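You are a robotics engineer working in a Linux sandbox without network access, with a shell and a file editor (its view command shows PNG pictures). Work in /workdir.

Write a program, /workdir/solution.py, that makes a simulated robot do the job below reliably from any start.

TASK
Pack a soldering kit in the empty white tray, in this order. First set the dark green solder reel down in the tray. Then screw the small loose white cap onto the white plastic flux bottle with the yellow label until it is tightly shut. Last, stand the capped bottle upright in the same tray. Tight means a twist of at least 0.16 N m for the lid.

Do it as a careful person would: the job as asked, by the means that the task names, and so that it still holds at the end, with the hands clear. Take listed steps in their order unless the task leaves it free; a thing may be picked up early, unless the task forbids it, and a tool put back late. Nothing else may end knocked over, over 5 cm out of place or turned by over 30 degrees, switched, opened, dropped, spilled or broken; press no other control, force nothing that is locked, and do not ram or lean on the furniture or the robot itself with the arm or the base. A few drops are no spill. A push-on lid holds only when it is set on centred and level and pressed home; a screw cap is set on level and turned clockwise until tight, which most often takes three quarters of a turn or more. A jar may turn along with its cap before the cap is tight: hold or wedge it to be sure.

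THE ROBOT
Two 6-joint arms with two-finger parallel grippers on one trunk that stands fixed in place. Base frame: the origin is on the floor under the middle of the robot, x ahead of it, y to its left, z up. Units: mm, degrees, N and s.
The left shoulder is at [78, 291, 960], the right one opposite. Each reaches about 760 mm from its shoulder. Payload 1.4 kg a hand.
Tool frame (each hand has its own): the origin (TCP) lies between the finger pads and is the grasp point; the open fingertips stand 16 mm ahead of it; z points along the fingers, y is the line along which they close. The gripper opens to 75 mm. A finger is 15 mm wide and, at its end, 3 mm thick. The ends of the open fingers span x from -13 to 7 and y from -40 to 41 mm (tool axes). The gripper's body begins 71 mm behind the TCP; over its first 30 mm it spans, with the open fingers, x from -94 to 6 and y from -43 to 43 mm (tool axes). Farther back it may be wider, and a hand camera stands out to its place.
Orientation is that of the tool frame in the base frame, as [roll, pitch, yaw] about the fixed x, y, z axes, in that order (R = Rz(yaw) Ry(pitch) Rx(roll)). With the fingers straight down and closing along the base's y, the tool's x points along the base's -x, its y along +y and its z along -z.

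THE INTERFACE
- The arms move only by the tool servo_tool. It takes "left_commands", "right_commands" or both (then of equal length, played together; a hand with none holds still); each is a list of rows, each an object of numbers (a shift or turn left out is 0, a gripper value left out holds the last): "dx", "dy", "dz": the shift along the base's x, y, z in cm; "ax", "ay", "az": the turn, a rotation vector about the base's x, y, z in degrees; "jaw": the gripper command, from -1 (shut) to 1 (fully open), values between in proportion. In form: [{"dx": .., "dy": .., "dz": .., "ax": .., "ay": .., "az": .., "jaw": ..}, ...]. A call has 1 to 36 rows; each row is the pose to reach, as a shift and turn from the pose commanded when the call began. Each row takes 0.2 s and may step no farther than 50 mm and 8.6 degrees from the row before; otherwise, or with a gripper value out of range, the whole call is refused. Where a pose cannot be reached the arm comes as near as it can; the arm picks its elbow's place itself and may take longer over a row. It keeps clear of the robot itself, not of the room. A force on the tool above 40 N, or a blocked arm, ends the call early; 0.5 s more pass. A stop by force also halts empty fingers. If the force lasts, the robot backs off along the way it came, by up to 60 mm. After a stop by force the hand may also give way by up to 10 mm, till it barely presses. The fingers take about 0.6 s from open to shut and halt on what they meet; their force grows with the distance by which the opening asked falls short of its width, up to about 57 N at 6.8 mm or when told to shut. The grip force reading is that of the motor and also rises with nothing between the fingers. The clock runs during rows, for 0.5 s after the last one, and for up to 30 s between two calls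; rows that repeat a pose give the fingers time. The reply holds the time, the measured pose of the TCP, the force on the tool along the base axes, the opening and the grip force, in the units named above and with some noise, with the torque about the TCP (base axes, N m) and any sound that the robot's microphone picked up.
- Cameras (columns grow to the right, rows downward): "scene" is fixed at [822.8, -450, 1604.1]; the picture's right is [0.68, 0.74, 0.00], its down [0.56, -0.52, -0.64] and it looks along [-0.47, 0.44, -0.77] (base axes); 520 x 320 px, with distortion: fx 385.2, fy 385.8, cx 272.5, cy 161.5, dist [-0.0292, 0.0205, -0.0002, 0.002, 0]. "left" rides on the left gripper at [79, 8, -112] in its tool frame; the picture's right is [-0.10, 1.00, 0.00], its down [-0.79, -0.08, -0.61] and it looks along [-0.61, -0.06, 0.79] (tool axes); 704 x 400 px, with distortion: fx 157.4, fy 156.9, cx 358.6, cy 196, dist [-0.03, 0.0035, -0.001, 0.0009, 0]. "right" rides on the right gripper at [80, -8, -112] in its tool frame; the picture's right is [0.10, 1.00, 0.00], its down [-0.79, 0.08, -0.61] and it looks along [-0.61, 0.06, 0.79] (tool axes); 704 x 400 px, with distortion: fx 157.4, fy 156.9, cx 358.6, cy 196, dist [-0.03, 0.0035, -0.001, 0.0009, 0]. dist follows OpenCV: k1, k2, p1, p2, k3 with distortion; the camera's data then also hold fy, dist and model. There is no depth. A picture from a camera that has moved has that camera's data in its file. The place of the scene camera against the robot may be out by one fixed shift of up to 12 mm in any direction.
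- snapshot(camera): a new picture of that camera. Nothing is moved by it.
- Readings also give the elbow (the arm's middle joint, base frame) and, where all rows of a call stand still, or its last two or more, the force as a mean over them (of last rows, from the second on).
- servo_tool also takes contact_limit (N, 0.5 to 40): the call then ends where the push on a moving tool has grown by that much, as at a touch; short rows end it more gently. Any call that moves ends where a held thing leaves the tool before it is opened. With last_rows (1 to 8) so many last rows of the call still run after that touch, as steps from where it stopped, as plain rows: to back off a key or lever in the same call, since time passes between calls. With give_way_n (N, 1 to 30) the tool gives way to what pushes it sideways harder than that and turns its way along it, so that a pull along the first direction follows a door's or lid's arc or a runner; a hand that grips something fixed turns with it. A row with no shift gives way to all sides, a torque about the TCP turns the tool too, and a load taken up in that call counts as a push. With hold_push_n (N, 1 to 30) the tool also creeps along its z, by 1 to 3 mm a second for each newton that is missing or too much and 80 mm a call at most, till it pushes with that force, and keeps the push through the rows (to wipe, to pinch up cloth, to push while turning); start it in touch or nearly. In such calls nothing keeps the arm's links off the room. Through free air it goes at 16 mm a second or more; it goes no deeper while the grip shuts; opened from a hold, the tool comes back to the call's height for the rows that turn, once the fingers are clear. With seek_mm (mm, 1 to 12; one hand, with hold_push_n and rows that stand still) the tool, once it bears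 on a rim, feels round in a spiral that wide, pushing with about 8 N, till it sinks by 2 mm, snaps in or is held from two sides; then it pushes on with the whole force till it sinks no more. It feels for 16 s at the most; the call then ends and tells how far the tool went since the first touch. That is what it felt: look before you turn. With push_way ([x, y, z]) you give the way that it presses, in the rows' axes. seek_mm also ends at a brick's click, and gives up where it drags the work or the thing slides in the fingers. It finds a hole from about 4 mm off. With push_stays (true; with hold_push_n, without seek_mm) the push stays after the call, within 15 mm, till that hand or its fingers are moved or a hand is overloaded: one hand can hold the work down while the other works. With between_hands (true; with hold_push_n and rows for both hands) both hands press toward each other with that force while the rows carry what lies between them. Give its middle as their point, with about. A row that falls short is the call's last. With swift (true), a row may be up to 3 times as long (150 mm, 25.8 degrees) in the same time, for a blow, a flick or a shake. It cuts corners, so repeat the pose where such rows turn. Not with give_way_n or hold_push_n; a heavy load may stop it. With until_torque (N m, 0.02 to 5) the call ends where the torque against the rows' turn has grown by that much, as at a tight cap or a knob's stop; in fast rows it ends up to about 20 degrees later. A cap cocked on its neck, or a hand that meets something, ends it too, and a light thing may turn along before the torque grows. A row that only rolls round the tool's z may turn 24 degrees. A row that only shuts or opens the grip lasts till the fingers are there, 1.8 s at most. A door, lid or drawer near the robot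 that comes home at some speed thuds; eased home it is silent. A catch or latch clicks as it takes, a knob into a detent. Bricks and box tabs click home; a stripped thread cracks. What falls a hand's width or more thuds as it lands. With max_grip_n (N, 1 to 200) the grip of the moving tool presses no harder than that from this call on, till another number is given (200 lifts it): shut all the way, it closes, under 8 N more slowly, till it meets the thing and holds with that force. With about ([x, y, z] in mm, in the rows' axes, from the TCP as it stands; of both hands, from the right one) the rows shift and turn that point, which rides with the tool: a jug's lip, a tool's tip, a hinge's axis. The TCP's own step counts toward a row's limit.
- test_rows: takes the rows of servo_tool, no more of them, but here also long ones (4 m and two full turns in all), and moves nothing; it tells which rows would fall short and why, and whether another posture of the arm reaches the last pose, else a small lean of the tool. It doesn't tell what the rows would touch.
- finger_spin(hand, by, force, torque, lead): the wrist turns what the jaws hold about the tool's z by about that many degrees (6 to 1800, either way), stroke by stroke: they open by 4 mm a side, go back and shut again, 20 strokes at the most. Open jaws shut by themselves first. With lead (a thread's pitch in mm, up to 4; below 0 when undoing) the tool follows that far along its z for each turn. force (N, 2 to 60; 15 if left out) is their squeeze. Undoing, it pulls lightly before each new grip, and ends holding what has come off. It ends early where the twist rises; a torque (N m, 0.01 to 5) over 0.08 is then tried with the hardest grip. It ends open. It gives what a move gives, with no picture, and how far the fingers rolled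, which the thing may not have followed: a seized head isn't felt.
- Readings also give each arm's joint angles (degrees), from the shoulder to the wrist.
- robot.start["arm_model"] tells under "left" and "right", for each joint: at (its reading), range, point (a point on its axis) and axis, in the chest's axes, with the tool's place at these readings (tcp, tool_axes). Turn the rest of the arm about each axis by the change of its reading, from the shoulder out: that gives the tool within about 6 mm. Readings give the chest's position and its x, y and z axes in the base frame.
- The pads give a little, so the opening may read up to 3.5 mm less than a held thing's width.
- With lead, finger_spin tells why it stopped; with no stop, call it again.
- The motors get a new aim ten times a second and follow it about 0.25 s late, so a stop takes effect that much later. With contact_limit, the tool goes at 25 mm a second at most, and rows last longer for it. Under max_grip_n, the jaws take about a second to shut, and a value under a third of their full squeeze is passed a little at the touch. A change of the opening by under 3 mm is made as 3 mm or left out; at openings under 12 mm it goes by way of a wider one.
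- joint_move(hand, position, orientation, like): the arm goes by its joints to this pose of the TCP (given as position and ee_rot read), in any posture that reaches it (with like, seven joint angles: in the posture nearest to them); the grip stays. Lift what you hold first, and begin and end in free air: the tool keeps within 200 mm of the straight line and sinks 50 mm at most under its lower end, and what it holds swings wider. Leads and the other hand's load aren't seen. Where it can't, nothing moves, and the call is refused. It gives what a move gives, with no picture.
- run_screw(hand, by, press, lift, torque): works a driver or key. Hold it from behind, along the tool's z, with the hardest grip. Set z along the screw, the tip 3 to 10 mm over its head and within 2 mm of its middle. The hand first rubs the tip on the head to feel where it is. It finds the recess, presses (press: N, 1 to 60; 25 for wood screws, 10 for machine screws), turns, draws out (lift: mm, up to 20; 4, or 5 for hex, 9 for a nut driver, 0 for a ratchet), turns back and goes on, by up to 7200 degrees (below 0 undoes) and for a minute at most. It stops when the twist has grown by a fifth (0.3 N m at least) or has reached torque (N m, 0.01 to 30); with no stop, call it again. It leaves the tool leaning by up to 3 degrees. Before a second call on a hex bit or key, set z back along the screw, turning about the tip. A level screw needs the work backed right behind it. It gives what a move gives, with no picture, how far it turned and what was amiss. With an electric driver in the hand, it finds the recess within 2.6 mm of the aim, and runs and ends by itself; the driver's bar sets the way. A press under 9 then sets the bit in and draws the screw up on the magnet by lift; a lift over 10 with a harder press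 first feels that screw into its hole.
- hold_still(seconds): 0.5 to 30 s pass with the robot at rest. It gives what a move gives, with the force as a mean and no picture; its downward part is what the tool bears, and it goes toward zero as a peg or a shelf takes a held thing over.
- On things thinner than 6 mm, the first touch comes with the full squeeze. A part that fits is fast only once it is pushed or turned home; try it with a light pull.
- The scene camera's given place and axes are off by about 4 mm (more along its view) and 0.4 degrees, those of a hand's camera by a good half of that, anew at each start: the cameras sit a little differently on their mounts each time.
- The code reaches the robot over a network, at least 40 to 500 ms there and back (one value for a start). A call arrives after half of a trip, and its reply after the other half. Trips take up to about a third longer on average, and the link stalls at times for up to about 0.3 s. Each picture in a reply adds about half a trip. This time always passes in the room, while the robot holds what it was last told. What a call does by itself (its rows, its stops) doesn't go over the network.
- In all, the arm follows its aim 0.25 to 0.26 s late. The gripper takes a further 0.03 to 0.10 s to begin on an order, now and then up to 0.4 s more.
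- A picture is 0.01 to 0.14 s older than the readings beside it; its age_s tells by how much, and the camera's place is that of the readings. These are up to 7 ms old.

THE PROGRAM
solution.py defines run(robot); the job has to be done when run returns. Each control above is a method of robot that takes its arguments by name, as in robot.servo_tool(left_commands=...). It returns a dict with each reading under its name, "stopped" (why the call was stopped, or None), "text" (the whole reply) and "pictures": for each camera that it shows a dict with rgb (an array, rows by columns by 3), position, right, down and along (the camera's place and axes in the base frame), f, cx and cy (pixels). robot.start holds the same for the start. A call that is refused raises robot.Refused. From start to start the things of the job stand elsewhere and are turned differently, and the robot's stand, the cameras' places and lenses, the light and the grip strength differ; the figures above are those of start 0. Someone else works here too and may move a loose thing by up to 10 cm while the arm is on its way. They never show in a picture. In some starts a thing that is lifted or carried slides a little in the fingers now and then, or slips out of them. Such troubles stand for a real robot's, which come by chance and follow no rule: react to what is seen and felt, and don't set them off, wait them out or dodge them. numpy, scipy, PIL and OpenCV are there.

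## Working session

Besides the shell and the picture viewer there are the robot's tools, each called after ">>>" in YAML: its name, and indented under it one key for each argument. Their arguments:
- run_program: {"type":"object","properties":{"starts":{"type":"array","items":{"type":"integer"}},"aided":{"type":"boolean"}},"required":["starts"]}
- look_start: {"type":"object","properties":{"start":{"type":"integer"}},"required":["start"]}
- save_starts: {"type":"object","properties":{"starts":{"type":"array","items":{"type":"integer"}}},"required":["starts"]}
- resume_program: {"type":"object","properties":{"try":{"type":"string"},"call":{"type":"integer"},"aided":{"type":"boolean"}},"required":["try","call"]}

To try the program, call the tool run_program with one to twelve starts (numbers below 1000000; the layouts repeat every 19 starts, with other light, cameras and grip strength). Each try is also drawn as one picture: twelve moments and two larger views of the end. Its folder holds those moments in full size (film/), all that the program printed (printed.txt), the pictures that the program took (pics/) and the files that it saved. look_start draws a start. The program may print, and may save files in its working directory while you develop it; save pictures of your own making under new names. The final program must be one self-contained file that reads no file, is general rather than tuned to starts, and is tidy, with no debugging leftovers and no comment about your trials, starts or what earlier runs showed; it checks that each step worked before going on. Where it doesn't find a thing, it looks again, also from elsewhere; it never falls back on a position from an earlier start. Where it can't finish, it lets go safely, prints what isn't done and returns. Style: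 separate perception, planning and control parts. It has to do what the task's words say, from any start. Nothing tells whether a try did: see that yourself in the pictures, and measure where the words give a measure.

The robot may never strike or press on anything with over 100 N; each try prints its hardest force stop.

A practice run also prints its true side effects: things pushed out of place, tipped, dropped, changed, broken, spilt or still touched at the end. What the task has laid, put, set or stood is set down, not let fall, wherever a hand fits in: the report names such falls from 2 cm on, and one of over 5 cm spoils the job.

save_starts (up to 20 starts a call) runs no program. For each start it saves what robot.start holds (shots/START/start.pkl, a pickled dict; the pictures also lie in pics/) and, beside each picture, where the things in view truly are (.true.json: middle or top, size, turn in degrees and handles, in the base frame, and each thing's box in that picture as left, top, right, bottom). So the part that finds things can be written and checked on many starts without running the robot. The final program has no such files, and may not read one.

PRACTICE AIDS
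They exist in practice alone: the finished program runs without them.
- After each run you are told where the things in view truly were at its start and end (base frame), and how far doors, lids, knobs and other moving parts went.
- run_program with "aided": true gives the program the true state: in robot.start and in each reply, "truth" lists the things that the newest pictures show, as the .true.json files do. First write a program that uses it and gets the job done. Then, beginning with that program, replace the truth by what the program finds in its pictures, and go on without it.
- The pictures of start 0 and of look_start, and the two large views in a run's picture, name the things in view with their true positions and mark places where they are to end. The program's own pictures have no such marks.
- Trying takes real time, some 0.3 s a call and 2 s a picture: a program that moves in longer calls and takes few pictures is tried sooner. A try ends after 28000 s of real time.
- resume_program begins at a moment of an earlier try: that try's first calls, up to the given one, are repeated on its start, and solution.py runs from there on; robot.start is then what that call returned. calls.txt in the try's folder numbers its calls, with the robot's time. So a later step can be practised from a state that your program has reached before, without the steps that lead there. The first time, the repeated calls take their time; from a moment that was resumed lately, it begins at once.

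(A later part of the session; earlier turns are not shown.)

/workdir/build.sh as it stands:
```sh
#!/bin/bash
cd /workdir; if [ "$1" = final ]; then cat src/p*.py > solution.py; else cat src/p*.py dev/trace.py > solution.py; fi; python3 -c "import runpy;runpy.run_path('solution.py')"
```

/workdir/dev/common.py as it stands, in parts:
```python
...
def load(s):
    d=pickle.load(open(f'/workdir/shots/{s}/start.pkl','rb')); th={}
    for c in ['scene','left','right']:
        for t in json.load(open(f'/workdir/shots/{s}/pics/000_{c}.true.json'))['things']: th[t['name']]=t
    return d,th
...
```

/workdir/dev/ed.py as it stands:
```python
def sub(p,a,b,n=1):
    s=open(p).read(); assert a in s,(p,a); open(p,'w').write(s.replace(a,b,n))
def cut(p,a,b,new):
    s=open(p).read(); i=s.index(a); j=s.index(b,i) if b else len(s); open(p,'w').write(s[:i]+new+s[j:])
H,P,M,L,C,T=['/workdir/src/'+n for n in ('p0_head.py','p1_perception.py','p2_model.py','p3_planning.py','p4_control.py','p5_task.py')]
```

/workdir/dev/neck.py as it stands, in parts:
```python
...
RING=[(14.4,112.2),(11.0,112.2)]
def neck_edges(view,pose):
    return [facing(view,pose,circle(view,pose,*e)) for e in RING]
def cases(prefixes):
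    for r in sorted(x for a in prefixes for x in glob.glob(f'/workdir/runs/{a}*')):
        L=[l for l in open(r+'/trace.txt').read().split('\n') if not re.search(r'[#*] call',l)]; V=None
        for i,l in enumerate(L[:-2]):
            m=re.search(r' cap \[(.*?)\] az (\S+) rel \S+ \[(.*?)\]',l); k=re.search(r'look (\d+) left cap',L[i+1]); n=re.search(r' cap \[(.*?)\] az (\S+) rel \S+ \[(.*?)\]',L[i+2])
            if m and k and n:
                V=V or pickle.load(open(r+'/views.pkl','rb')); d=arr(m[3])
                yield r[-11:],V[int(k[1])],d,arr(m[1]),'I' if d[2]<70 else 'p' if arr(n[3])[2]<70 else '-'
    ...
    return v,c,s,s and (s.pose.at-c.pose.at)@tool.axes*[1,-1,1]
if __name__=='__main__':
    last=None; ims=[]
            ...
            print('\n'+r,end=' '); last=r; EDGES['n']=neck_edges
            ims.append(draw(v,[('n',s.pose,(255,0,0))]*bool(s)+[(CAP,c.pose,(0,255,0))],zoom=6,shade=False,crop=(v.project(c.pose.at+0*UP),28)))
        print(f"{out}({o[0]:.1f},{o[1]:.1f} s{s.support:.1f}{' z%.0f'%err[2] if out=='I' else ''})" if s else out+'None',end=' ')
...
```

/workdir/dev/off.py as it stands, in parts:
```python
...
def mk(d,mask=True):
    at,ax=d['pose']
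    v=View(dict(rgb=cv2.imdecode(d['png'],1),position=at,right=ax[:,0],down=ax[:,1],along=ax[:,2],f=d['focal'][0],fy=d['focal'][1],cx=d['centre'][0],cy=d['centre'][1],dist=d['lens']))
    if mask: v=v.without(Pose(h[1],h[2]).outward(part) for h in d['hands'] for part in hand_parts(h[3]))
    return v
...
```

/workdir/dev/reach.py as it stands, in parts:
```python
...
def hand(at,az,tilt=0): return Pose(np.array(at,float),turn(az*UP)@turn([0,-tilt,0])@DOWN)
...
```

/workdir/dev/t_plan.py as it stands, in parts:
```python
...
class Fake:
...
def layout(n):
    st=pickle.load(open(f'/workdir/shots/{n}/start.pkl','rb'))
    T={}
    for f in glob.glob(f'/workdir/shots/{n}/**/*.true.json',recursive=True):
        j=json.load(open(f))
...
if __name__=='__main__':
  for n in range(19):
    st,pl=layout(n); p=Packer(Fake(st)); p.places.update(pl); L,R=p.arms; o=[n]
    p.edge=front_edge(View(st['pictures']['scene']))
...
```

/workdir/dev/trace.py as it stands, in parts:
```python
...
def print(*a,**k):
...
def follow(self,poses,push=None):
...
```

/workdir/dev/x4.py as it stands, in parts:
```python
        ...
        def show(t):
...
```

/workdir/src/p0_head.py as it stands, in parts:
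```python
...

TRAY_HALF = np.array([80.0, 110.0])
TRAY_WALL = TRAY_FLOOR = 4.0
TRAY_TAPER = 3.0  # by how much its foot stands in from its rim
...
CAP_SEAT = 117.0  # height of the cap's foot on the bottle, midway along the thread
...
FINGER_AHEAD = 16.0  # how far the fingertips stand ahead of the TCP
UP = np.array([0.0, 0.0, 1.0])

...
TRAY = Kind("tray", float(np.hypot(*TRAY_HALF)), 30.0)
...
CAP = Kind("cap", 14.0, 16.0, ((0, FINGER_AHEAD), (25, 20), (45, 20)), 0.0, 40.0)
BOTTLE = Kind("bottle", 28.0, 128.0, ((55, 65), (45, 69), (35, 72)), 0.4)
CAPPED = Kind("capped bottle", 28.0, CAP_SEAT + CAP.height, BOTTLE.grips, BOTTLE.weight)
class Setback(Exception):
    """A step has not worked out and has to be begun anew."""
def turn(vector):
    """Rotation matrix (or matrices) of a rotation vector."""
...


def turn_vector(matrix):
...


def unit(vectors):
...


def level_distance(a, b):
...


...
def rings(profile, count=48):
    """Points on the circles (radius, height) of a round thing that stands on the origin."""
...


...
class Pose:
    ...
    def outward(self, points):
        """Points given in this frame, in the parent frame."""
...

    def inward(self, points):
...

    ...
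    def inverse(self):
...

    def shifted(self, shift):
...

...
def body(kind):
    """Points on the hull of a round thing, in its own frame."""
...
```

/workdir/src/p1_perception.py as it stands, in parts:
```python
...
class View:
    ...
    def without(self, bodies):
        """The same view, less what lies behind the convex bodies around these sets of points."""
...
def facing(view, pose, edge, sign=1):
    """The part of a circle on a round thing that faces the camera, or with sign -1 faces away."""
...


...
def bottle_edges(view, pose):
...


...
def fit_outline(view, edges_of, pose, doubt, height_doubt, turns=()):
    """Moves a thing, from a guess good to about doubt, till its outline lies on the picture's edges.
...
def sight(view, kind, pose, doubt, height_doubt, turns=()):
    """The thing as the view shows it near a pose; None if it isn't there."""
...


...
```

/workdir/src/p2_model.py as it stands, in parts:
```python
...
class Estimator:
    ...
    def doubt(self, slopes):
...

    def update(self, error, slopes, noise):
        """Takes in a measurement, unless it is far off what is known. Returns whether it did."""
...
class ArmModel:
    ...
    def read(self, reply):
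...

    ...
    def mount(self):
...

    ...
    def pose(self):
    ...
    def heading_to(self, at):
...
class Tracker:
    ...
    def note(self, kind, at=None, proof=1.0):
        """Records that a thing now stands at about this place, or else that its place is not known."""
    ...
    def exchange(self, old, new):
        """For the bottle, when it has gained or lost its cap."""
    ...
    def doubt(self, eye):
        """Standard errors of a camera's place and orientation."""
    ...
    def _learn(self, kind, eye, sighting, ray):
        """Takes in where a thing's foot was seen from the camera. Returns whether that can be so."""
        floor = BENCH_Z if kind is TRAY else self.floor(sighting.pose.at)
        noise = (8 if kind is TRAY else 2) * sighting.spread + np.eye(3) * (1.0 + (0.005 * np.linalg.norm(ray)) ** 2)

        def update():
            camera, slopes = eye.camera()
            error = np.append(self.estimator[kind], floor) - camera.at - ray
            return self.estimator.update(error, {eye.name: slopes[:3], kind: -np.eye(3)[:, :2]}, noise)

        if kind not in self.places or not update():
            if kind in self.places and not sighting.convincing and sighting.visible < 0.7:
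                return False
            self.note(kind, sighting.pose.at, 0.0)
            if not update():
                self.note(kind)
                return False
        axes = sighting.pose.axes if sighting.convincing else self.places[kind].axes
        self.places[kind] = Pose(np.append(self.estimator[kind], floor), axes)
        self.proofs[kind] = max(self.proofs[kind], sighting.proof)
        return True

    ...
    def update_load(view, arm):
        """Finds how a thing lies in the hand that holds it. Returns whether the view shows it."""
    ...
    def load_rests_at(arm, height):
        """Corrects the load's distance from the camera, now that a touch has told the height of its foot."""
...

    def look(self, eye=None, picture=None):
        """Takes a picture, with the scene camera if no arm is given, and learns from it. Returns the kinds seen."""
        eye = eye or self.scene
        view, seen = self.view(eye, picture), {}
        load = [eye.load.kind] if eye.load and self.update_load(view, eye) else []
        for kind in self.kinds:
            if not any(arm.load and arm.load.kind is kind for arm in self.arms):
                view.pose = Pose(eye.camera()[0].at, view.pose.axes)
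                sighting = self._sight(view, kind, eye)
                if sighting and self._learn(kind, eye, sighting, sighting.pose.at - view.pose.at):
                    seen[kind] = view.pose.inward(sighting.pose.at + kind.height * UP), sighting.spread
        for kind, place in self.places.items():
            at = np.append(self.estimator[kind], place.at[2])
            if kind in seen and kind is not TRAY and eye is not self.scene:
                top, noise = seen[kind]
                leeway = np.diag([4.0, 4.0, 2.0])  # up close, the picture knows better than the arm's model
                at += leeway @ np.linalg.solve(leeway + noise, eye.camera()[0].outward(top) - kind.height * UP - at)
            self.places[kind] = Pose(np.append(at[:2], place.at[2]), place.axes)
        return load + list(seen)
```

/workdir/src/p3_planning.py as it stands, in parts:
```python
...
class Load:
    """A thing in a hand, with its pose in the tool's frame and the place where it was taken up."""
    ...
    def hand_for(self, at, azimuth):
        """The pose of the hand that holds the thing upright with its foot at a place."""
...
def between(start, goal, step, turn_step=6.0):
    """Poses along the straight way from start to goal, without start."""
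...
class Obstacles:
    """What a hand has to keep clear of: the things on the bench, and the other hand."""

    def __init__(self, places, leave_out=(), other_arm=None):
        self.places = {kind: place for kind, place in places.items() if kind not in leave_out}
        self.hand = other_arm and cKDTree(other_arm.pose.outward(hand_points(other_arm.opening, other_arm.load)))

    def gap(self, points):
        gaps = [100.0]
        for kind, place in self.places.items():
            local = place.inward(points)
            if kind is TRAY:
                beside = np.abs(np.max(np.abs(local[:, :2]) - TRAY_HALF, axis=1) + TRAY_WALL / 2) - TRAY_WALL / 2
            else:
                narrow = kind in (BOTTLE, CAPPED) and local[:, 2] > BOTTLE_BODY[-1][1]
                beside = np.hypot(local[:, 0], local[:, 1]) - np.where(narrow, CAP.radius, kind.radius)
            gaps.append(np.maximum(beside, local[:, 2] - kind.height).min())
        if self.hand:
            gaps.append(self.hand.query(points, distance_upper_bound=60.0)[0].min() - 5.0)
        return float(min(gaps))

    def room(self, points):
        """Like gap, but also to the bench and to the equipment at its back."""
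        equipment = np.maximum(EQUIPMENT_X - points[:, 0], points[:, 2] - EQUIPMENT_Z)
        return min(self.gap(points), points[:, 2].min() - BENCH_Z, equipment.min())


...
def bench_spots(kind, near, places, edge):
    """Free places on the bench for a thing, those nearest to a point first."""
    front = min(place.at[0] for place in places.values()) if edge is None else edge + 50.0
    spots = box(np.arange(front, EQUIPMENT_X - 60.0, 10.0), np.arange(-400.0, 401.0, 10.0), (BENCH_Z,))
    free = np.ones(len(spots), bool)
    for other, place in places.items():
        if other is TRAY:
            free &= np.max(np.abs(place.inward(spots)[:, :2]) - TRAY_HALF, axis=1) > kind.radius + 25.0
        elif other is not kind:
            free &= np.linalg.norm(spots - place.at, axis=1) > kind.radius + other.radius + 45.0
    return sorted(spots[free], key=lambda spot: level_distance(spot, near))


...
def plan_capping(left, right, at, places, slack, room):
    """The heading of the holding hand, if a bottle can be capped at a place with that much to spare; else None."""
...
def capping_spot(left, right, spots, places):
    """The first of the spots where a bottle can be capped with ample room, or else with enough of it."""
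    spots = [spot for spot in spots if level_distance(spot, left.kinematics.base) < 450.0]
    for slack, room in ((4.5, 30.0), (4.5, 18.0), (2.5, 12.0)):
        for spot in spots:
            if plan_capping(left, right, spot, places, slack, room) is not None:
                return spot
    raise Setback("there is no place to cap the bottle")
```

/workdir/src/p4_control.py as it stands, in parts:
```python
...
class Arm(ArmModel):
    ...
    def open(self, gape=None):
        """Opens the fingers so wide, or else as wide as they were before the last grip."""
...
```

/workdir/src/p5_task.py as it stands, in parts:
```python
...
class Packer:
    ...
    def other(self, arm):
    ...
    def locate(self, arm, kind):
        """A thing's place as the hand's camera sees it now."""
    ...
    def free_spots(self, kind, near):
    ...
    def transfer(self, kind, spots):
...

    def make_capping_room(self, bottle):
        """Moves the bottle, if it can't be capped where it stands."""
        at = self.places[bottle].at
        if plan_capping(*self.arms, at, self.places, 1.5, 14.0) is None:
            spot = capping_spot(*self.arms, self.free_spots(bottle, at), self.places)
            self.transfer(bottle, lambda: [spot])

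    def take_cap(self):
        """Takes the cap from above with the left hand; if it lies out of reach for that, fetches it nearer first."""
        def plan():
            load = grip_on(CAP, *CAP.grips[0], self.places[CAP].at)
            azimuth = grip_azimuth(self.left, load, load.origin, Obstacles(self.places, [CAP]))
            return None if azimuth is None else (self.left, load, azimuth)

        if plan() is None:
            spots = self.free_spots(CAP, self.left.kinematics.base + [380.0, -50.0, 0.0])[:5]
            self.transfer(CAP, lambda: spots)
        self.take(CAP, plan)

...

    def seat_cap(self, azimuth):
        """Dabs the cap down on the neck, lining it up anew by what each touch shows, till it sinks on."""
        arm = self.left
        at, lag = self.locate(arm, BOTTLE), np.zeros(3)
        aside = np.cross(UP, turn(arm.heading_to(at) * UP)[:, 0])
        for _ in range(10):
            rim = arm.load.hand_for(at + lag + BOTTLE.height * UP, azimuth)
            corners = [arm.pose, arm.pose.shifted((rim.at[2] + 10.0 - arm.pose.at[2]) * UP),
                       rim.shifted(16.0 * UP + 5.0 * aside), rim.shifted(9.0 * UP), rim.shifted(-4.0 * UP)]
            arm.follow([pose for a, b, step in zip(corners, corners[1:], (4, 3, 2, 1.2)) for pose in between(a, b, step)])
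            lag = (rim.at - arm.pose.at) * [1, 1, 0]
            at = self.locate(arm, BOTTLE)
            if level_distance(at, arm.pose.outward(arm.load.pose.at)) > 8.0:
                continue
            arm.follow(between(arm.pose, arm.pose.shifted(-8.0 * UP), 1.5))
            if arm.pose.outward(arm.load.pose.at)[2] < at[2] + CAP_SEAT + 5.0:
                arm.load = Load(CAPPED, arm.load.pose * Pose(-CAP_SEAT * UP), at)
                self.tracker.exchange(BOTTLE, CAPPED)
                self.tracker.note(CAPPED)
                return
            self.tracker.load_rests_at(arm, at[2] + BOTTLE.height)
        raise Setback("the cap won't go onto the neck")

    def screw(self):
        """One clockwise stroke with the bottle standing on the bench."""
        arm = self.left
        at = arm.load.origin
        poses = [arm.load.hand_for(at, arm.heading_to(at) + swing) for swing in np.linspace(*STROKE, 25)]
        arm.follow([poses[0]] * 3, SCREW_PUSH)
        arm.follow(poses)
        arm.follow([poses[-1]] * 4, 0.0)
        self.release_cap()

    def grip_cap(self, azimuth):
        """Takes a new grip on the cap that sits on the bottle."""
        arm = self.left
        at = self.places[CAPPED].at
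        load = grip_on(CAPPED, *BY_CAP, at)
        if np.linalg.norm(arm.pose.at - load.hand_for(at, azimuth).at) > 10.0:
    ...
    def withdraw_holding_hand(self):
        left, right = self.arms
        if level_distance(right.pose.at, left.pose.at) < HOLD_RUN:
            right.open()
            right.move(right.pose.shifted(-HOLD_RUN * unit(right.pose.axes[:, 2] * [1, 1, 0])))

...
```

View /workdir/view/a.png

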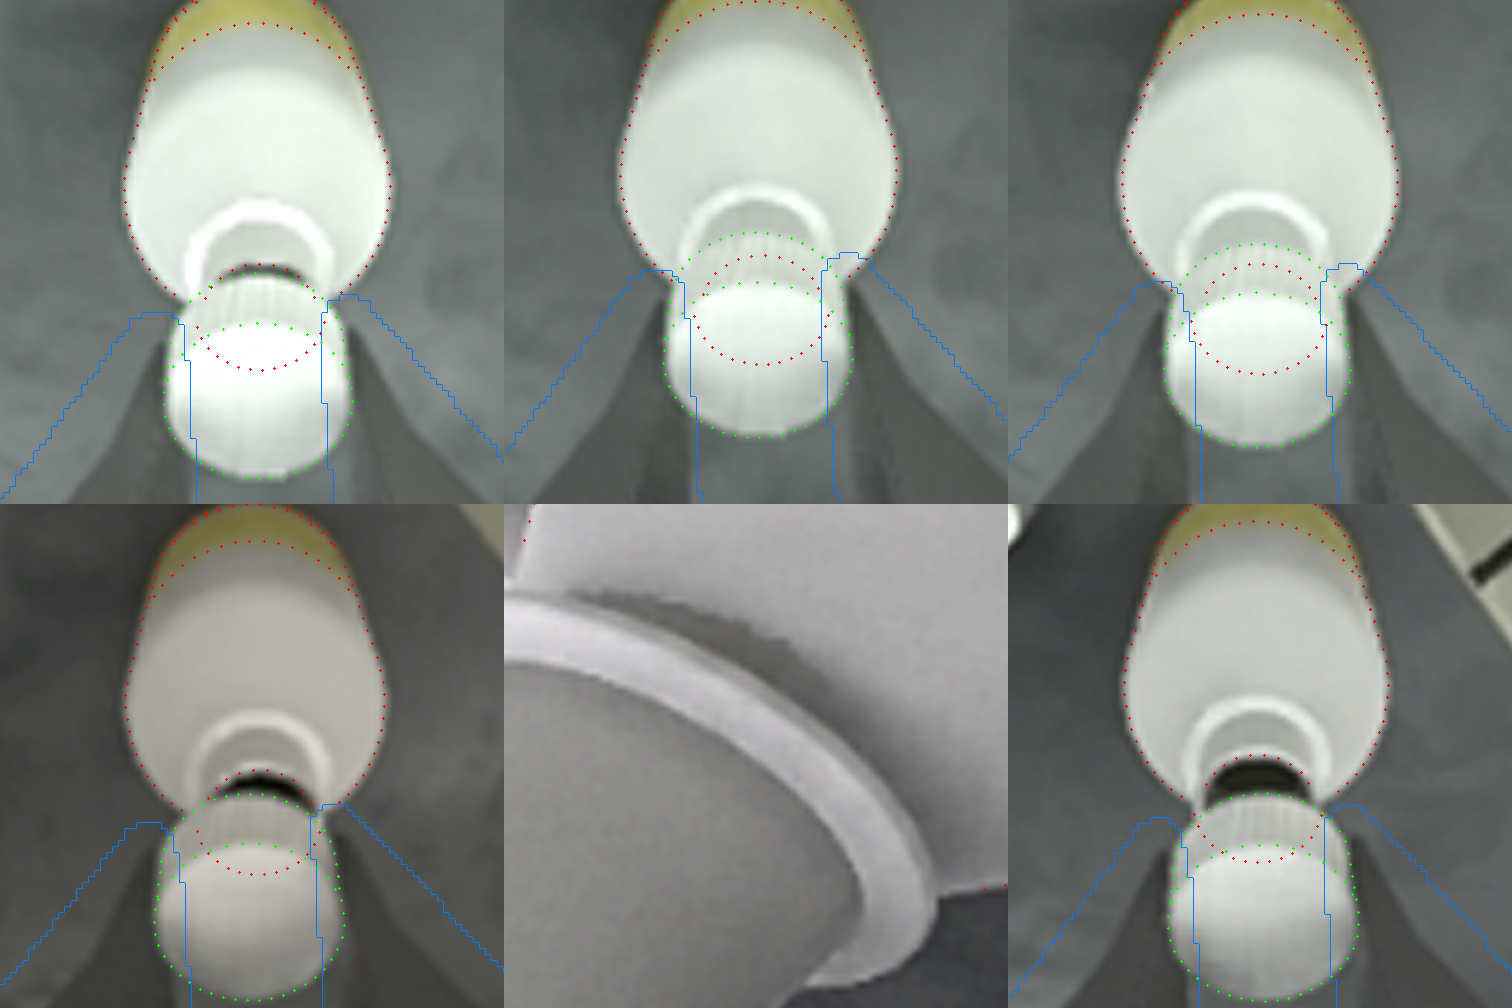

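```bash
cd /workdir && python3 - <<'E'
exec(open('dev/ed.py').read())
cut('dev/neck.py',"def neck_edges","def cases",'''def dense(pose,radius,height):
    local=rings([(radius,height)],96); return pose.outward(local),unit(np.cross(UP,local))@pose.axes.T
def neck_edges(view,pose):
    return [facing(view,pose,dense(pose,*e)) for e in RING]
''')
sub('dev/neck.py',"[('n',s.pose,(255,0,0))]*bool(s)","([('n',s.pose,(255,0,0))] if s else [])")
E
python3 dev/neck.py
```

```text
/024_start1 INone 
/024_start3 I(-2.3,1.4 s0.5 z-3) 
/024_start4 -(-3.4,-0.5 s0.7) -(-0.3,-0.3 s1.0) -(1.9,-1.4 s1.0) p(0.1,-0.8 s1.0) 
/025_start0 -(-1.4,0.7 s0.9) p(-4.4,-0.4 s0.9) 
/025_start2 -(-2.3,-0.2 s0.8) -(-0.5,-0.6 s1.0) p(-3.2,-0.9 s1.0) 
/025_start5 -(0.6,-2.6 s0.8) INone 
/025_start6 -(-3.3,0.2 s0.7) p(-1.4,-1.6 s1.0) 
/025_start7 -(-0.5,-1.6 s1.0) -(0.1,-0.5 s1.0) INone 
/025_start8 -(-5.8,0.4 s0.8) INone 
026_start10 -(-1.9,-1.1 s0.9) INone 
026_start11 -(-1.8,-0.3 s0.9) -(0.9,2.2 s0.9) INone 
026_start13 -(0.2,-1.7 s0.9) -(1.1,-0.2 s0.9) -(0.5,0.7 s1.0) -(1.2,1.3 s0.9) INone 
026_start14 -(-0.6,-0.4 s0.7) -(2.7,-0.4 s0.9) INone 
026_start15 p(-1.4,-0.3 s1.0) -(0.7,0.8 s1.0) -(-1.7,-0.4 s0.9) -(-1.1,0.8 s1.0) -(-1.3,-0.6 s1.0) -(-1.7,-0.1 s1.0) -(-1.4,-0.2 s0.9) p(-2.2,-0.8 s1.0) -(-0.7,0.8 s1.0) -(-1.6,1.6 s1.0) -(-0.7,-0.0 s1.0) -(-1.9,-0.2 s0.9) -(-2.7,-0.1 s1.0) -(-1.1,1.3 s0.9) -(-1.6,1.0 s1.0) p(-3.3,-0.9 s1.0) 
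026_start16 -(-4.2,0.4 s0.6) -(12.7,-0.2 s1.0) INone 
026_start17 p(-1.5,-0.7 s1.0) 
/026_start7 -(1.4,-0.1 s1.0) INone 
/026_start9 -(-2.0,-1.7 s1.0) I(-1.7,-0.4 s0.8 z1) 
```

View /workdir/view/a.png

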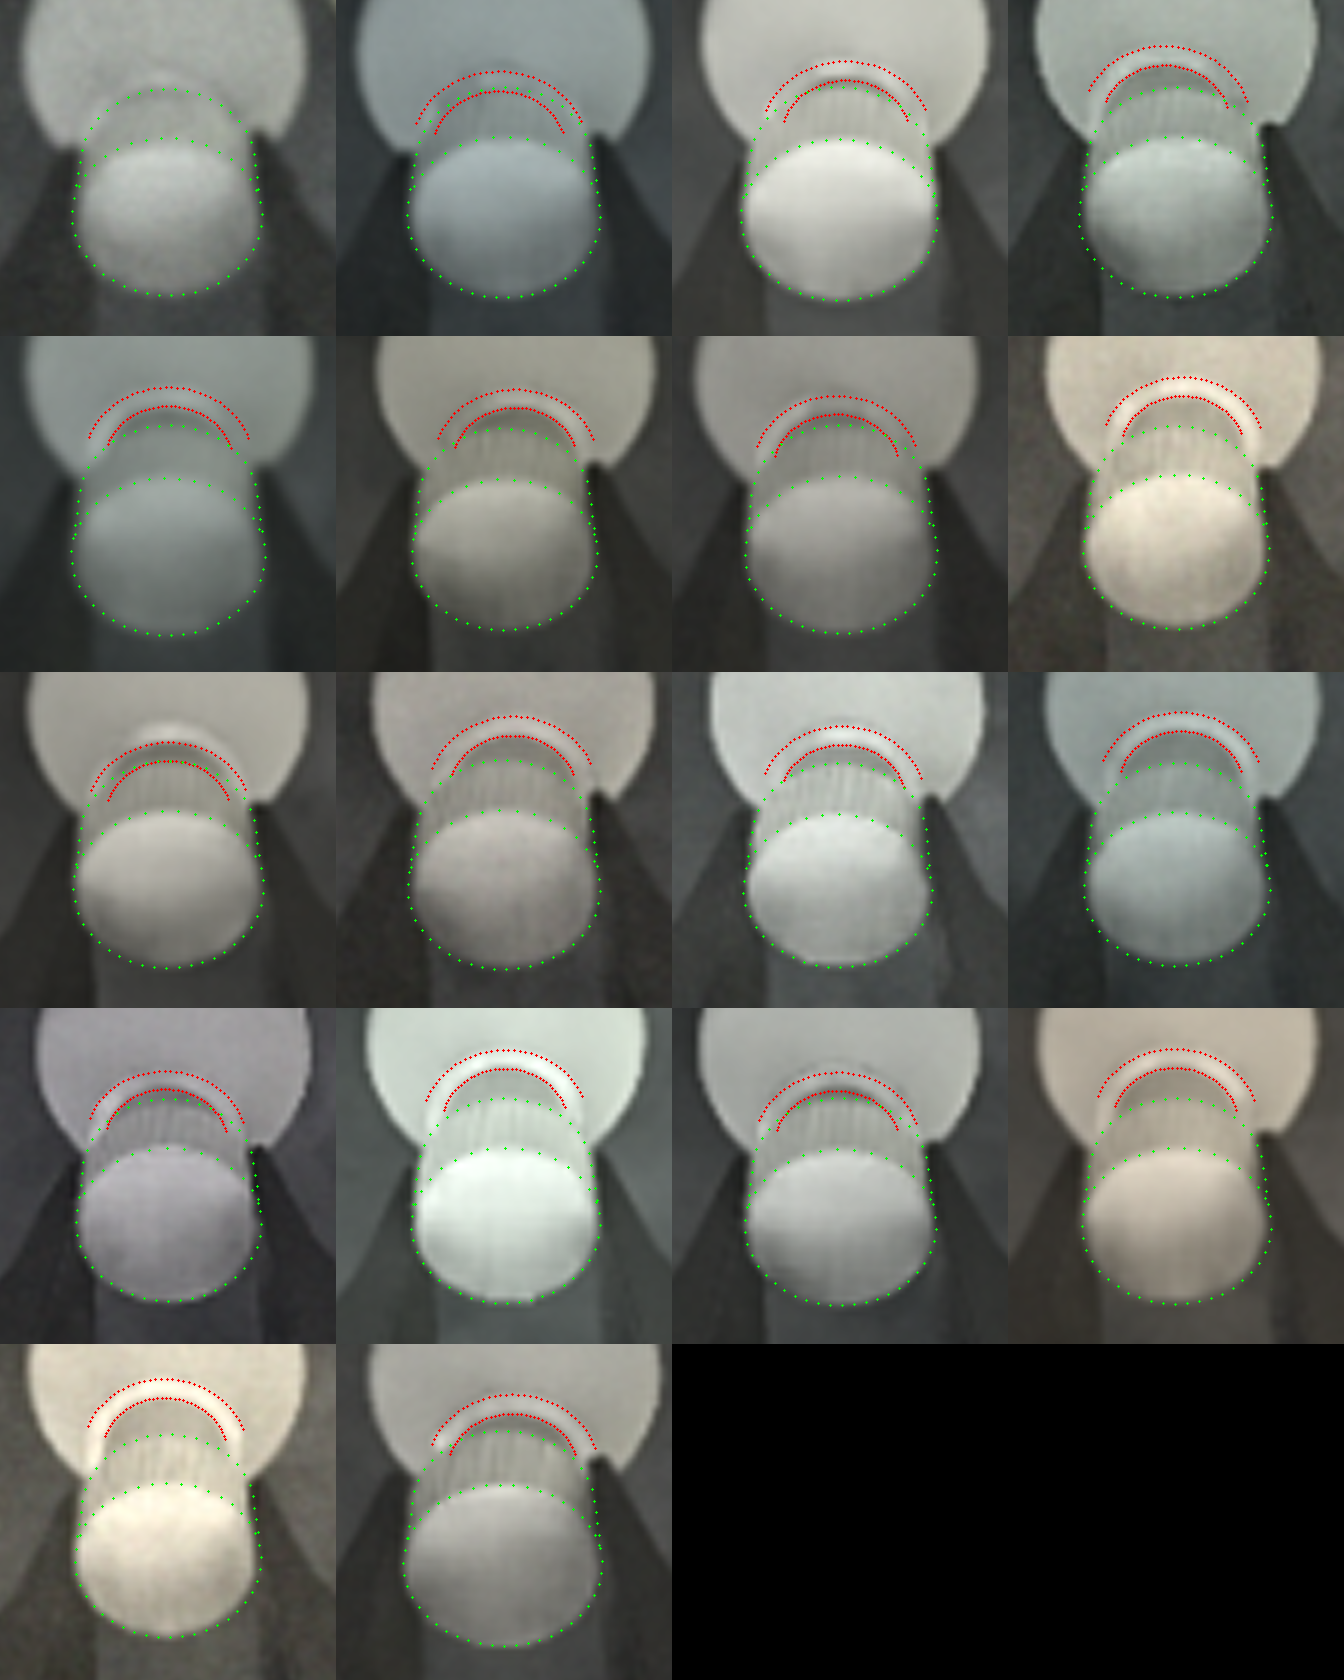

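```bash
cd /workdir && cat > /tmp/n2.py <<'E'
exec(open('/workdir/dev/neck.py').read().replace("__name__=='__main__'","False"))
def both(view,pose):
    p=Pose(pose.outward(-128*UP),pose.axes)
    return bottle_edges(view,p)[:-1]+neck_edges(view,p)
def upper(view,pose):
    p=Pose(pose.outward(-128*UP),pose.axes); (a,t)=bottle_edges(view,p)[0]; k=p.inward(a)[:,2]>70
    return [(a[k],t[k])]+neck_edges(view,p)
def noring(view,pose):
    p=Pose(pose.outward(-128*UP),pose.axes)
    return bottle_edges(view,p)[:-1]
last=None
for r,d,diff,err,out in cases(['024','025','026']):
    v=mk(d); h=d['hands'][0]; tool=Pose(h[1],h[2]); cap=tool*Pose(h[4][1],h[4][2]); sink=72-diff[2] if out=='I' else 0
    c=fit_outline(v,cap_edges,cap,3,0.1); w=v.without([c.pose.outward(body(CAP))]); o=[]
    for f,turns in ((both,np.eye(3)[:2]),(upper,()),(noring,np.eye(3)[:2])):
        s=fit_outline(w,f,Pose(c.pose.at+sink*UP),4,0.05,turns); e=(s.pose.at-c.pose.at)@tool.axes*[1,-1,1]
        o.append(f"({e[0]:4.1f},{e[1]:4.1f} s{s.support:.2f}"+(f" t{np.linalg.norm(turn_vector(s.pose.axes)):.1f})" if len(turns) else ")"))
    print(r[-7:] if r!=last else '       ',out,*o,np.int32(diff),'z%.0f'%err[2]); last=r
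E
python3 /tmp/n2.py
```

```text
_start1 I (-1.9, 0.4 s0.85 t0.8) (-2.4, 1.2 s0.71) (-1.1, 0.7 s0.94 t0.5) [-2  0 66] z-2
_start3 I ( 0.2,-0.2 s0.82 t0.4) (-1.2, 0.3 s0.77) ( 0.0,-0.2 s0.95 t0.3) [ 0  0 64] z-3
_start4 - (-3.8,-0.4 s0.86 t1.0) (-3.8,-0.4 s0.89) (-2.2,-0.6 s0.96 t0.1) [-1 -3 72] z1
        - ( 1.0, 0.6 s0.96 t1.2) ( 0.9, 0.1 s0.89) ( 1.5, 0.4 s0.96 t1.4) [ 1  0 72] z4
        - ( 1.5,-1.0 s0.95 t0.6) ( 1.4,-0.9 s0.97) ( 2.3,-1.1 s0.96 t1.0) [ 1  0 72] z5
        p ( 0.1,-0.8 s0.96 t0.6) ( 0.0,-0.9 s0.97) ( 0.7,-0.9 s0.96 t0.9) [ 1  0 72] z4
_start0 - (-0.7, 2.3 s0.92 t1.4) (-0.6, 1.3 s0.80) (-0.2, 2.2 s0.96 t1.3) [-1  0 72] z4
        p (-1.3, 1.0 s0.93 t1.2) (-1.1, 0.4 s0.88) (-1.1, 1.0 s0.97 t1.1) [-1  0 72] z4
_start2 - (-2.0, 0.3 s0.90 t0.5) (-2.0, 0.5 s0.89) (-1.3, 0.4 s0.95 t0.3) [ 0 -2 72] z4
        - ( 1.7,-0.3 s0.98 t0.6) ( 1.5,-0.5 s1.00) ( 2.1,-0.5 s0.96 t0.8) [ 1  1 72] z4
        p (-0.1, 0.5 s0.97 t1.5) (-0.3, 0.0 s0.91) ( 0.4, 0.3 s0.96 t1.6) [ 1 -1 71] z4
_start5 - (-1.9,-1.7 s0.91 t0.8) (-1.8,-1.7 s0.87) (-1.0,-2.1 s0.95 t0.3) [ 0 -3 72] z2
        I (-1.9, 0.6 s0.94 t0.7) (-1.8, 0.5 s0.92) (-1.2, 0.5 s0.97 t0.3) [ 0 -1 65] z-3
_start6 - (-3.0, 0.5 s0.88 t0.7) (-3.2, 0.9 s0.83) (-2.2, 0.6 s0.96 t0.2) [-1 -3 72] z3
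        p ( 0.2, 1.0 s0.95 t1.9) ( 0.0, 0.1 s0.78) ( 0.7, 0.9 s0.96 t2.0) [ 1  0 71] z4
_start7 - ( 0.7,-1.1 s0.96 t0.5) ( 0.6,-1.2 s0.99) ( 1.2,-1.2 s0.95 t0.8) [ 2 -1 72] z5
        - ( 1.2,-0.8 s0.96 t0.2) ( 1.1,-0.7 s1.00) ( 1.5,-0.8 s0.94 t0.4) [ 1  1 72] z4
        I (-0.7,-0.0 s0.93 t0.5) (-0.7,-0.3 s0.84) ( 0.5,-0.1 s0.95 t0.5) [ 0  0 62] z-4
_start8 - (-1.6, 0.1 s0.92 t0.6) (-1.5, 0.0 s0.91) (-0.8,-0.2 s0.96 t0.1) [ 0 -1 72] z5
        I (-0.8,-0.5 s0.92 t0.9) (-0.7,-0.6 s0.90) ( 0.4,-0.7 s0.96 t0.1) [ 1 -1 66] z-1
start10 - (-0.7,-1.4 s0.93 t0.4) (-0.7,-1.4 s0.95) (-0.3,-1.6 s0.96 t0.1) [ 1 -2 72] z4
        I (-0.6, 0.7 s0.88 t0.6) (-0.5, 0.5 s0.84) ( 0.3, 0.3 s0.94 t0.1) [ 1  0 65] z-2
start11 - (-2.0, 0.1 s0.93 t0.6) (-2.0,-0.0 s0.94) (-1.2,-0.1 s0.97 t0.1) [-1 -1 72] z4
        - ( 1.4, 2.8 s0.93 t1.1) ( 1.3, 2.2 s0.94) ( 2.2, 2.6 s0.96 t1.1) [-2  3 72] z4
        I (-0.6, 0.7 s0.91 t0.4) (-0.7, 0.9 s0.83) ( 0.0, 0.6 s0.96 t0.2) [-1  0 67] z-1
start13 - ( 1.0,-0.7 s0.93 t0.4) ( 0.9,-0.7 s0.92) ( 1.7,-0.8 s0.97 t0.8) [ 1  0 72] z4
        - ( 0.8, 0.5 s0.95 t1.1) ( 0.9,-0.1 s0.89) ( 1.6, 0.6 s0.97 t1.1) [ 1  0 72] z4
        - (-0.1, 2.3 s0.97 t0.8) (-0.0, 1.8 s0.94) ( 0.3, 2.3 s0.97 t0.8) [-2  1 72] z4
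        - ( 1.1, 2.4 s0.95 t1.2) ( 1.0, 1.9 s0.93) ( 1.6, 2.5 s0.97 t1.3) [ 0  1 72] z5
        I (-0.5, 0.2 s0.91 t0.5) (-1.1, 0.4 s0.86) (-0.0, 0.4 s0.97 t0.7) [ 0 -1 63] z-3
start14 - (-3.4, 1.3 s0.92 t1.6) (-3.3, 0.4 s0.84) (-2.5, 1.1 s0.96 t1.3) [ 0 -2 71] z2
        - ( 1.5, 0.7 s0.95 t1.0) ( 1.3, 0.7 s0.95) ( 1.9, 0.7 s0.96 t1.2) [ 0  2 73] z5
        I (-0.8, 0.9 s0.92 t0.4) (-0.7, 0.8 s0.90) (-0.6, 0.5 s0.96 t0.4) [ 0  0 66] z-2
start15 p ( 0.5,-0.1 s0.97 t0.6) ( 0.4,-0.5 s0.98) ( 1.2,-0.3 s0.97 t0.8) [ 1  0 72] z4
        - ( 3.1, 1.3 s0.97 t1.5) ( 2.8, 0.9 s0.88) ( 3.3, 1.1 s0.96 t1.6) [ 1  3 72] z7
        - ( 1.6, 0.5 s0.95 t1.2) ( 1.4, 0.0 s0.91) ( 2.4, 0.1 s0.96 t1.4) [ 1  1 72] z4
        - ( 1.6, 1.8 s0.98 t1.3) ( 1.4, 1.3 s0.92) ( 2.2, 1.7 s0.97 t1.5) [ 0  1 72] z4
        - ( 1.8, 0.8 s0.96 t1.3) ( 1.6, 0.3 s0.95) ( 2.5, 0.7 s0.98 t1.5) [ 1  1 72] z4
        - ( 1.6, 1.5 s0.98 t1.6) ( 1.4, 0.9 s0.86) ( 2.1, 1.3 s0.98 t1.7) [ 1  1 71] z4
        - (-2.8, 3.0 s0.70 t3.2) ( 0.6, 1.1 s0.80) ( 1.4, 1.5 s0.97 t1.9) [ 1  0 71] z4
        p (-2.8, 3.1 s0.78 t3.3) ( 0.4, 1.0 s0.82) ( 1.6, 1.8 s0.97 t2.3) [ 0  0 71] z5
        - ( 1.6, 2.8 s0.98 t2.3) ( 1.6, 2.1 s0.75) ( 2.1, 2.6 s0.97 t2.2) [ 0  1 71] z5
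        - (-0.4, 2.7 s0.96 t1.5) (-0.3, 2.3 s0.90) ( 0.7, 2.8 s0.96 t1.2) [-1  1 72] z4
        - ( 1.8, 0.2 s0.98 t0.4) ( 1.7, 0.1 s0.99) ( 2.5, 0.2 s0.96 t0.8) [ 1  1 72] z5
        - ( 0.6, 0.4 s0.96 t0.8) ( 0.5,-0.0 s0.97) ( 1.5, 0.3 s0.96 t1.1) [ 1  0 72] z4
        - ( 0.3, 1.3 s0.96 t1.5) ( 0.1, 0.6 s0.85) ( 1.1, 1.1 s0.96 t1.6) [ 0  0 71] z4
        - ( 2.0, 1.8 s0.95 t1.4) ( 1.8, 1.4 s0.88) ( 2.6, 1.6 s0.97 t1.4) [ 0  1 72] z5
        - ( 1.3, 1.6 s0.97 t0.9) ( 1.2, 1.3 s0.94) ( 2.2, 1.6 s0.96 t1.2) [ 0  1 72] z4
        p (-3.6, 1.6 s0.76 t2.9) (-0.1,-0.2 s0.82) ( 0.8, 0.5 s0.96 t1.9) [ 0 -1 71] z4
start16 - (-3.6, 0.7 s0.89 t1.1) (-3.6, 0.7 s0.85) (-2.0, 0.6 s0.96 t0.2) [-1 -2 72] z5
        - ( 1.3, 0.7 s0.98 t0.5) ( 1.2, 0.4 s0.99) ( 1.9, 0.7 s0.96 t0.7) [ 0  1 73] z5
        I (-1.6, 0.5 s0.87 t1.3) (-1.7, 0.7 s0.65) (-0.2, 0.6 s0.96 t0.3) [-1  0 66] z-3
start17 p ( 0.8, 0.2 s0.96 t0.7) ( 0.6, 0.2 s0.98) ( 1.4, 0.2 s0.96 t1.0) [ 1  0 72] z5
_start7 - ( 1.9, 0.6 s0.99 t0.3) ( 1.9, 0.4 s1.00) ( 2.5, 0.6 s0.98 t0.6) [ 1  2 72] z4
        I (-1.1, 0.7 s0.90 t1.2) (-0.9, 0.4 s0.82) ( 0.2, 1.0 s0.97 t0.7) [-1  0 64] z-3
_start9 - (-2.6,-1.3 s0.95 t1.0) (-2.5,-1.1 s1.00) (-1.5,-1.5 s0.97 t0.5) [ 1 -3 72] z3
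        I (-1.9,-0.0 s0.89 t0.9) (-1.8, 0.2 s0.87) (-1.1,-0.1 s0.96 t0.4) [-1 -1 69] z1
```

```bash
cd /workdir && python3 - <<'E'
exec(open('dev/ed.py').read())
# A: never lose a known place to an implausible sighting
cut(M,"        if kind not in self.places or not update():","        axes = sighting.pose.axes if",'''        if kind not in self.places or not update():
            astray = abs(sighting.pose.at[2] - floor) > 4 * np.hypot(np.sqrt(noise[2, 2]), self.doubt(eye)[2])
            if astray or sighting.visible < 0.7 and (kind is TRAY or not sighting.convincing):
                return False
            self.note(kind, sighting.pose.at, 0.0)
            update()
''')
sub(M,"    def look(self, eye=None, picture=None):",'''    def cap_miss(self, arm):
        """The way from the cap that rests on the bottle's rim to the neck's middle; None if that doesn't show.

        The light bottle leans under the cap.
        """
        view = self.view(arm)
        if not self.update_load(view, arm):
            return None
        cap = view.pose * arm.mount.inverse() * arm.load.pose
        view = view.without([cap.outward(body(CAP))])
        bottle = sight(view, BOTTLE, Pose(cap.at - BOTTLE.height * UP), 5.0, 0.05, np.eye(3)[:2])
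        return bottle and (bottle.pose.outward(BOTTLE.height * UP) - cap.at) * LEVEL

    def look(self, eye=None, picture=None):''')
sub(H,"UP = np.array([0.0, 0.0, 1.0])","UP, LEVEL = np.array([0.0, 0.0, 1.0]), np.array([1.0, 1.0, 0.0])")
sub(P,"* [1, 1, 0])","* LEVEL)")
sub(T,"right.pose.axes[:, 2] * [1, 1, 0]","right.pose.axes[:, 2] * LEVEL")
cut(T,"    def seat_cap(self, azimuth):","    def screw(self):",'''    def seat_cap(self, azimuth):
        """Dabs the cap down on the neck, lining it up anew by what each touch shows, till it sinks on."""
        arm = self.left
        at = self.locate(arm, BOTTLE)
        rim = arm.load.hand_for(at + BOTTLE.height * UP, azimuth)
        aside = np.cross(UP, turn(arm.heading_to(at) * UP)[:, 0])
        for count in range(12):
            corners = [arm.pose, arm.pose.shifted((rim.at[2] + 10.0 - arm.pose.at[2]) * UP),
                       rim.shifted(16.0 * UP + 5.0 * aside), rim.shifted(9.0 * UP), rim.shifted(-4.0 * UP)]
            arm.follow([pose for a, b, step in zip(corners, corners[1:], (4, 3, 2, 1.2)) for pose in between(a, b, step)])
            lag, miss = rim.at - arm.pose.at, None
            if lag[2] < 1.5:
                self.tracker.load_rests_at(arm, at[2] + BOTTLE.height)
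                miss = self.tracker.cap_miss(arm)
            spiral = 0.15 * count * turn(137.5 * count * UP)[:, 0]
            rim = Pose(arm.pose.at + lag * LEVEL + spiral + (0.0 if miss is None else 0.8 * miss), rim.axes)
            if (miss is None or np.linalg.norm(miss) < 1.5) and self.press_cap(at[2] + CAP_SEAT + 5.0):
                break
        else:
            raise Setback("the cap won't go onto the neck")
        at = self.locate(arm, BOTTLE)
        if level_distance(at, arm.pose.outward(arm.load.pose.at)) > 8.0:
            raise Setback("the cap has gone down beside the neck")
        arm.load = Load(CAPPED, arm.load.pose * Pose(-CAP_SEAT * UP), at)
        self.tracker.exchange(BOTTLE, CAPPED)
        self.tracker.note(CAPPED)

    def press_cap(self, height):
        """Presses the cap down for as long as it sinks. Returns whether its foot has got below a height."""
        arm = self.left
        while True:
            before = arm.pose
            arm.follow(between(before, before.shifted(-8.0 * UP), 1.5))
            low = arm.pose.outward(arm.load.pose.at)[2] < height
            if low or before.at[2] - arm.pose.at[2] < 1.5:
                return low

''')
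# B: the robot's own beam
sub(H,"\nTRAY_HALF =","BEAM_X, BEAM_Z = 130.0, 940.0  # the robot's shoulder beam reaches up to this x and height\n\nTRAY_HALF =")
sub(L,"        gaps = [100.0]\n","        gaps = [100.0, np.maximum(points[:, 0] - BEAM_X, points[:, 2] - BEAM_Z).min()]\n")
sub(L,"the things on the bench, and the other hand.","the things on the bench, the robot's beam and the other hand.")
# C: capping spots
sub(L,"edge + 50.0","edge + 38.0")
sub(L,"kind.radius + other.radius + 45.0","kind.radius + other.radius + 35.0")
sub(L,'''with enough of it."""''','''with enough of it; or None."""''')
sub(L,'''                return spot
    raise Setback("there is no place to cap the bottle")''','''                return spot
    return None''')
cut(T,"    def make_capping_room(self, bottle):","    def take_cap",'''    def make_capping_room(self, bottle):
        """Moves the bottle, if it can't be capped where it stands; first the cap, if that takes up the only place."""
        at = self.places[bottle].at
        if plan_capping(*self.arms, at, self.places, 1.5, 14.0) is not None:
            return
        spot = capping_spot(*self.arms, self.free_spots(bottle, at), self.places)
        if spot is None:
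            others = {kind: place for kind, place in self.places.items() if kind is not CAP}
            spot = capping_spot(*self.arms, bench_spots(bottle, at, others, self.edge), others)
            if spot is None:
                raise Setback("there is no place to cap the bottle")
            aside = [each for each in self.free_spots(CAP, self.places[CAP].at) if level_distance(each, spot) > 90.0]
            self.transfer(CAP, lambda: aside[:10])
        self.transfer(bottle, lambda: [spot])

''')
# stress test of the planner
s=open('dev/t_plan.py').read()
s=s.replace("  for n in range(19):\n    st,pl=layout(n); p=Packer(Fake(st)); p.places.update(pl); L,R=p.arms; o=[n]","  sh=[float(x) for x in sys.argv[1:3]] or [0,0]\n  for n in range(19):\n    st,pl=layout(n); p=Packer(Fake(st)); p.places.update(pl); L,R=p.arms; o=[n]; E=p.tracker.estimator\n    for a,x in zip(p.arms,sh): E.state[E.slots[a.name].start+9]=x; E.state[E.slots[a.name].start+3]=x/4.2")
open('dev/t_plan.py','w').write(s)
E
./build.sh; export OMP_NUM_THREADS=1; (python3 dev/t_plan.py -25 -25 > /tmp/a.txt 2>&1 & python3 dev/t_plan.py 25 25 > /tmp/b.txt 2>&1; wait); for f in a b; do sed 's/ el[0-9/]* / /g; s/ screw el[^|]*//; s/ t[45]5//g' /tmp/$f.txt | cut -c1-190; echo; done
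```

```text
0 reel r sw0/20 | gap 50 in32 out37 0.1s hold sw0| cap sw0 | capp l sw0/0 |
1 reel r sw0/0 | gap 97 in34 out36 0.1s hold sw0| cap sw-20 | capp l sw0/20 |
2 reel r sw0/0 | there is no place to cap the bottle cap sw60 | capp l sw0/0 |
3 reel r sw0/0 | bott l sw0/0 | moved 70 | gap 69 in32 out36 0.1s hold sw0| cap sw0 | capp l sw0/-20 |
4 reel r sw0/0 | bott l sw0/0 | moved 113 | gap 60 in35 out38 0.1s hold sw0| cap sw-100 | capp l sw0/-20 |
5 reel r sw0/60 | bott l sw0/0 | moved 30 | gap 51 in36 out39 0.2s hold sw0| cap sw40 | capp l sw0/0 |
6 reel r sw0/-20 | cap l t-0 sw40/40 | moved 24 | bott l sw0/0 | moved 45 | gap 54 in34 out34 0.2s hold sw12| cap sw100 | capp l sw0/0 |
7 reel r sw0/40 | bott l sw0/0 | moved 124 | gap 54 in44 out41 0.2s hold sw0| cap sw-40 | capp l sw0/0 |
8 reel r sw0/60 | bott l sw0/0 | moved 71 | gap 76 in35 out37 0.2s hold sw0| cap sw-20 | capp l sw0/0 |
9 reel r sw20/0 | bott l sw0/0 | moved 102 | gap 90 in34 out34 0.1s hold sw12| cap l t25 sw-20/0 | moved 123 | cap sw40 | capp l sw0/0 |
10 reel r sw0/40 | gap 56 in33 out37 0.1s hold sw0| cap sw0 | capp l sw0/-40 |
11 reel r sw0/-20 | bott l sw0/0 | moved 76 | gap 30 in51 out40 0.4s hold sw-12| cap sw0 | capp l sw0/0 |
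12 reel r sw0/40 | cap l t-0 sw40/0 | moved 96 | bott l sw0/0 | moved 95 | gap 31 in43 out43 0.1s hold sw-12| cap sw20 | capp l sw0/-20 |
13 reel r sw80/0 | bott l sw0/0 | moved 100 | gap 29 in49 out49 0.5s hold sw0| cap sw60 | capp l sw0/0 |
14 reel r sw0/0 | bott l sw0/0 | moved 52 | gap 65 in43 out36 0.2s hold sw0| cap sw80 | capp l sw0/0 |
15 reel r sw0/20 | gap 25 in44 out44 2.1s hold sw-24| cap sw0 | capp l sw0/0 |
16 reel r sw0/40 | gap 50 in29 out37 0.1s hold sw12| cap sw0 | capp l sw0/-40 |
17 reel r sw40/20 | there is no place to cap the bottle cap l sw0/0 | moved 31 | cap sw60 | capp l sw0/0 |
18 reel r sw60/-20 | cap l t-0 sw0/0 | moved 60 | bott l sw0/0 | moved 102 | gap 41 in42 out42 0.2s hold sw0| cap sw40 | capp l sw0/0 |

0 reel r sw0/20 | gap 50 in40 out40 0.2s hold sw0| cap sw0 | capp l sw0/0 |
1 reel r sw0/0 | gap 97 in42 out39 0.2s hold sw0| cap sw-20 | capp l sw0/20 |
2 reel r sw0/0 | gap 56 in42 out42 0.2s hold sw-12| cap sw60 | capp l sw0/0 |
3 reel r sw0/0 | gap 50 in37 out34 0.1s hold sw0| cap sw0 | capp l sw0/-20 |
4 reel r sw0/0 | gap 50 in38 out38 0.2s hold sw0| cap sw0 | capp l sw0/-20 |
5 reel r sw0/60 | gap 32 in40 out40 0.1s hold sw0| cap sw60 | capp l sw0/0 |
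6 reel r sw0/-20 | gap 56 in39 out36 0.1s hold sw0| cap sw40 | capp l sw0/0 |
7 reel r sw0/40 | gap 59 in54 out54 0.4s hold sw-36| cap l sw0/-40 | moved 62 | cap sw60 | capp l sw0/0 |
8 reel r sw0/60 | gap 56 in41 out41 0.2s hold sw-12| cap sw0 | capp l sw0/-20 |
9 reel r sw20/0 | gap 56 in36 out38 0.1s hold sw0| cap sw60 | capp l sw0/0 |
10 reel r sw0/40 | gap 56 in42 out42 0.3s hold sw0| cap sw0 | capp l sw0/-40 |
11 reel r sw0/-20 | gap 28 in51 out45 0.4s hold sw-24| cap sw60 | capp l sw0/0 |
12 reel r sw0/40 | gap 50 NOWAY out56 8.5s hold sw-48| cap sw40 | capp l sw0/-20 |
13 reel r sw80/0 | gap 29 in44 out53 0.3s hold sw0| cap sw80 | capp l sw0/0 |
14 reel r sw0/0 | gap 43 in38 out38 0.2s hold sw0| cap sw20 | capp l sw0/0 |
15 reel r sw0/20 | gap 25 in50 out50 0.2s hold sw-24| cap sw0 | capp l sw0/0 |
16 reel r sw0/40 | gap 50 in40 out40 0.2s hold sw0| cap sw0 | capp l sw0/-40 |
17 reel r sw40/20 | bott l sw0/0 | moved 74 | gap 33 in37 out37 0.2s hold sw0| cap sw80 | capp l sw0/0 |
18 reel r sw60/-20 | gap 45 in52 out46 0.4s hold sw-24| cap sw0 | capp l sw0/0 |
```

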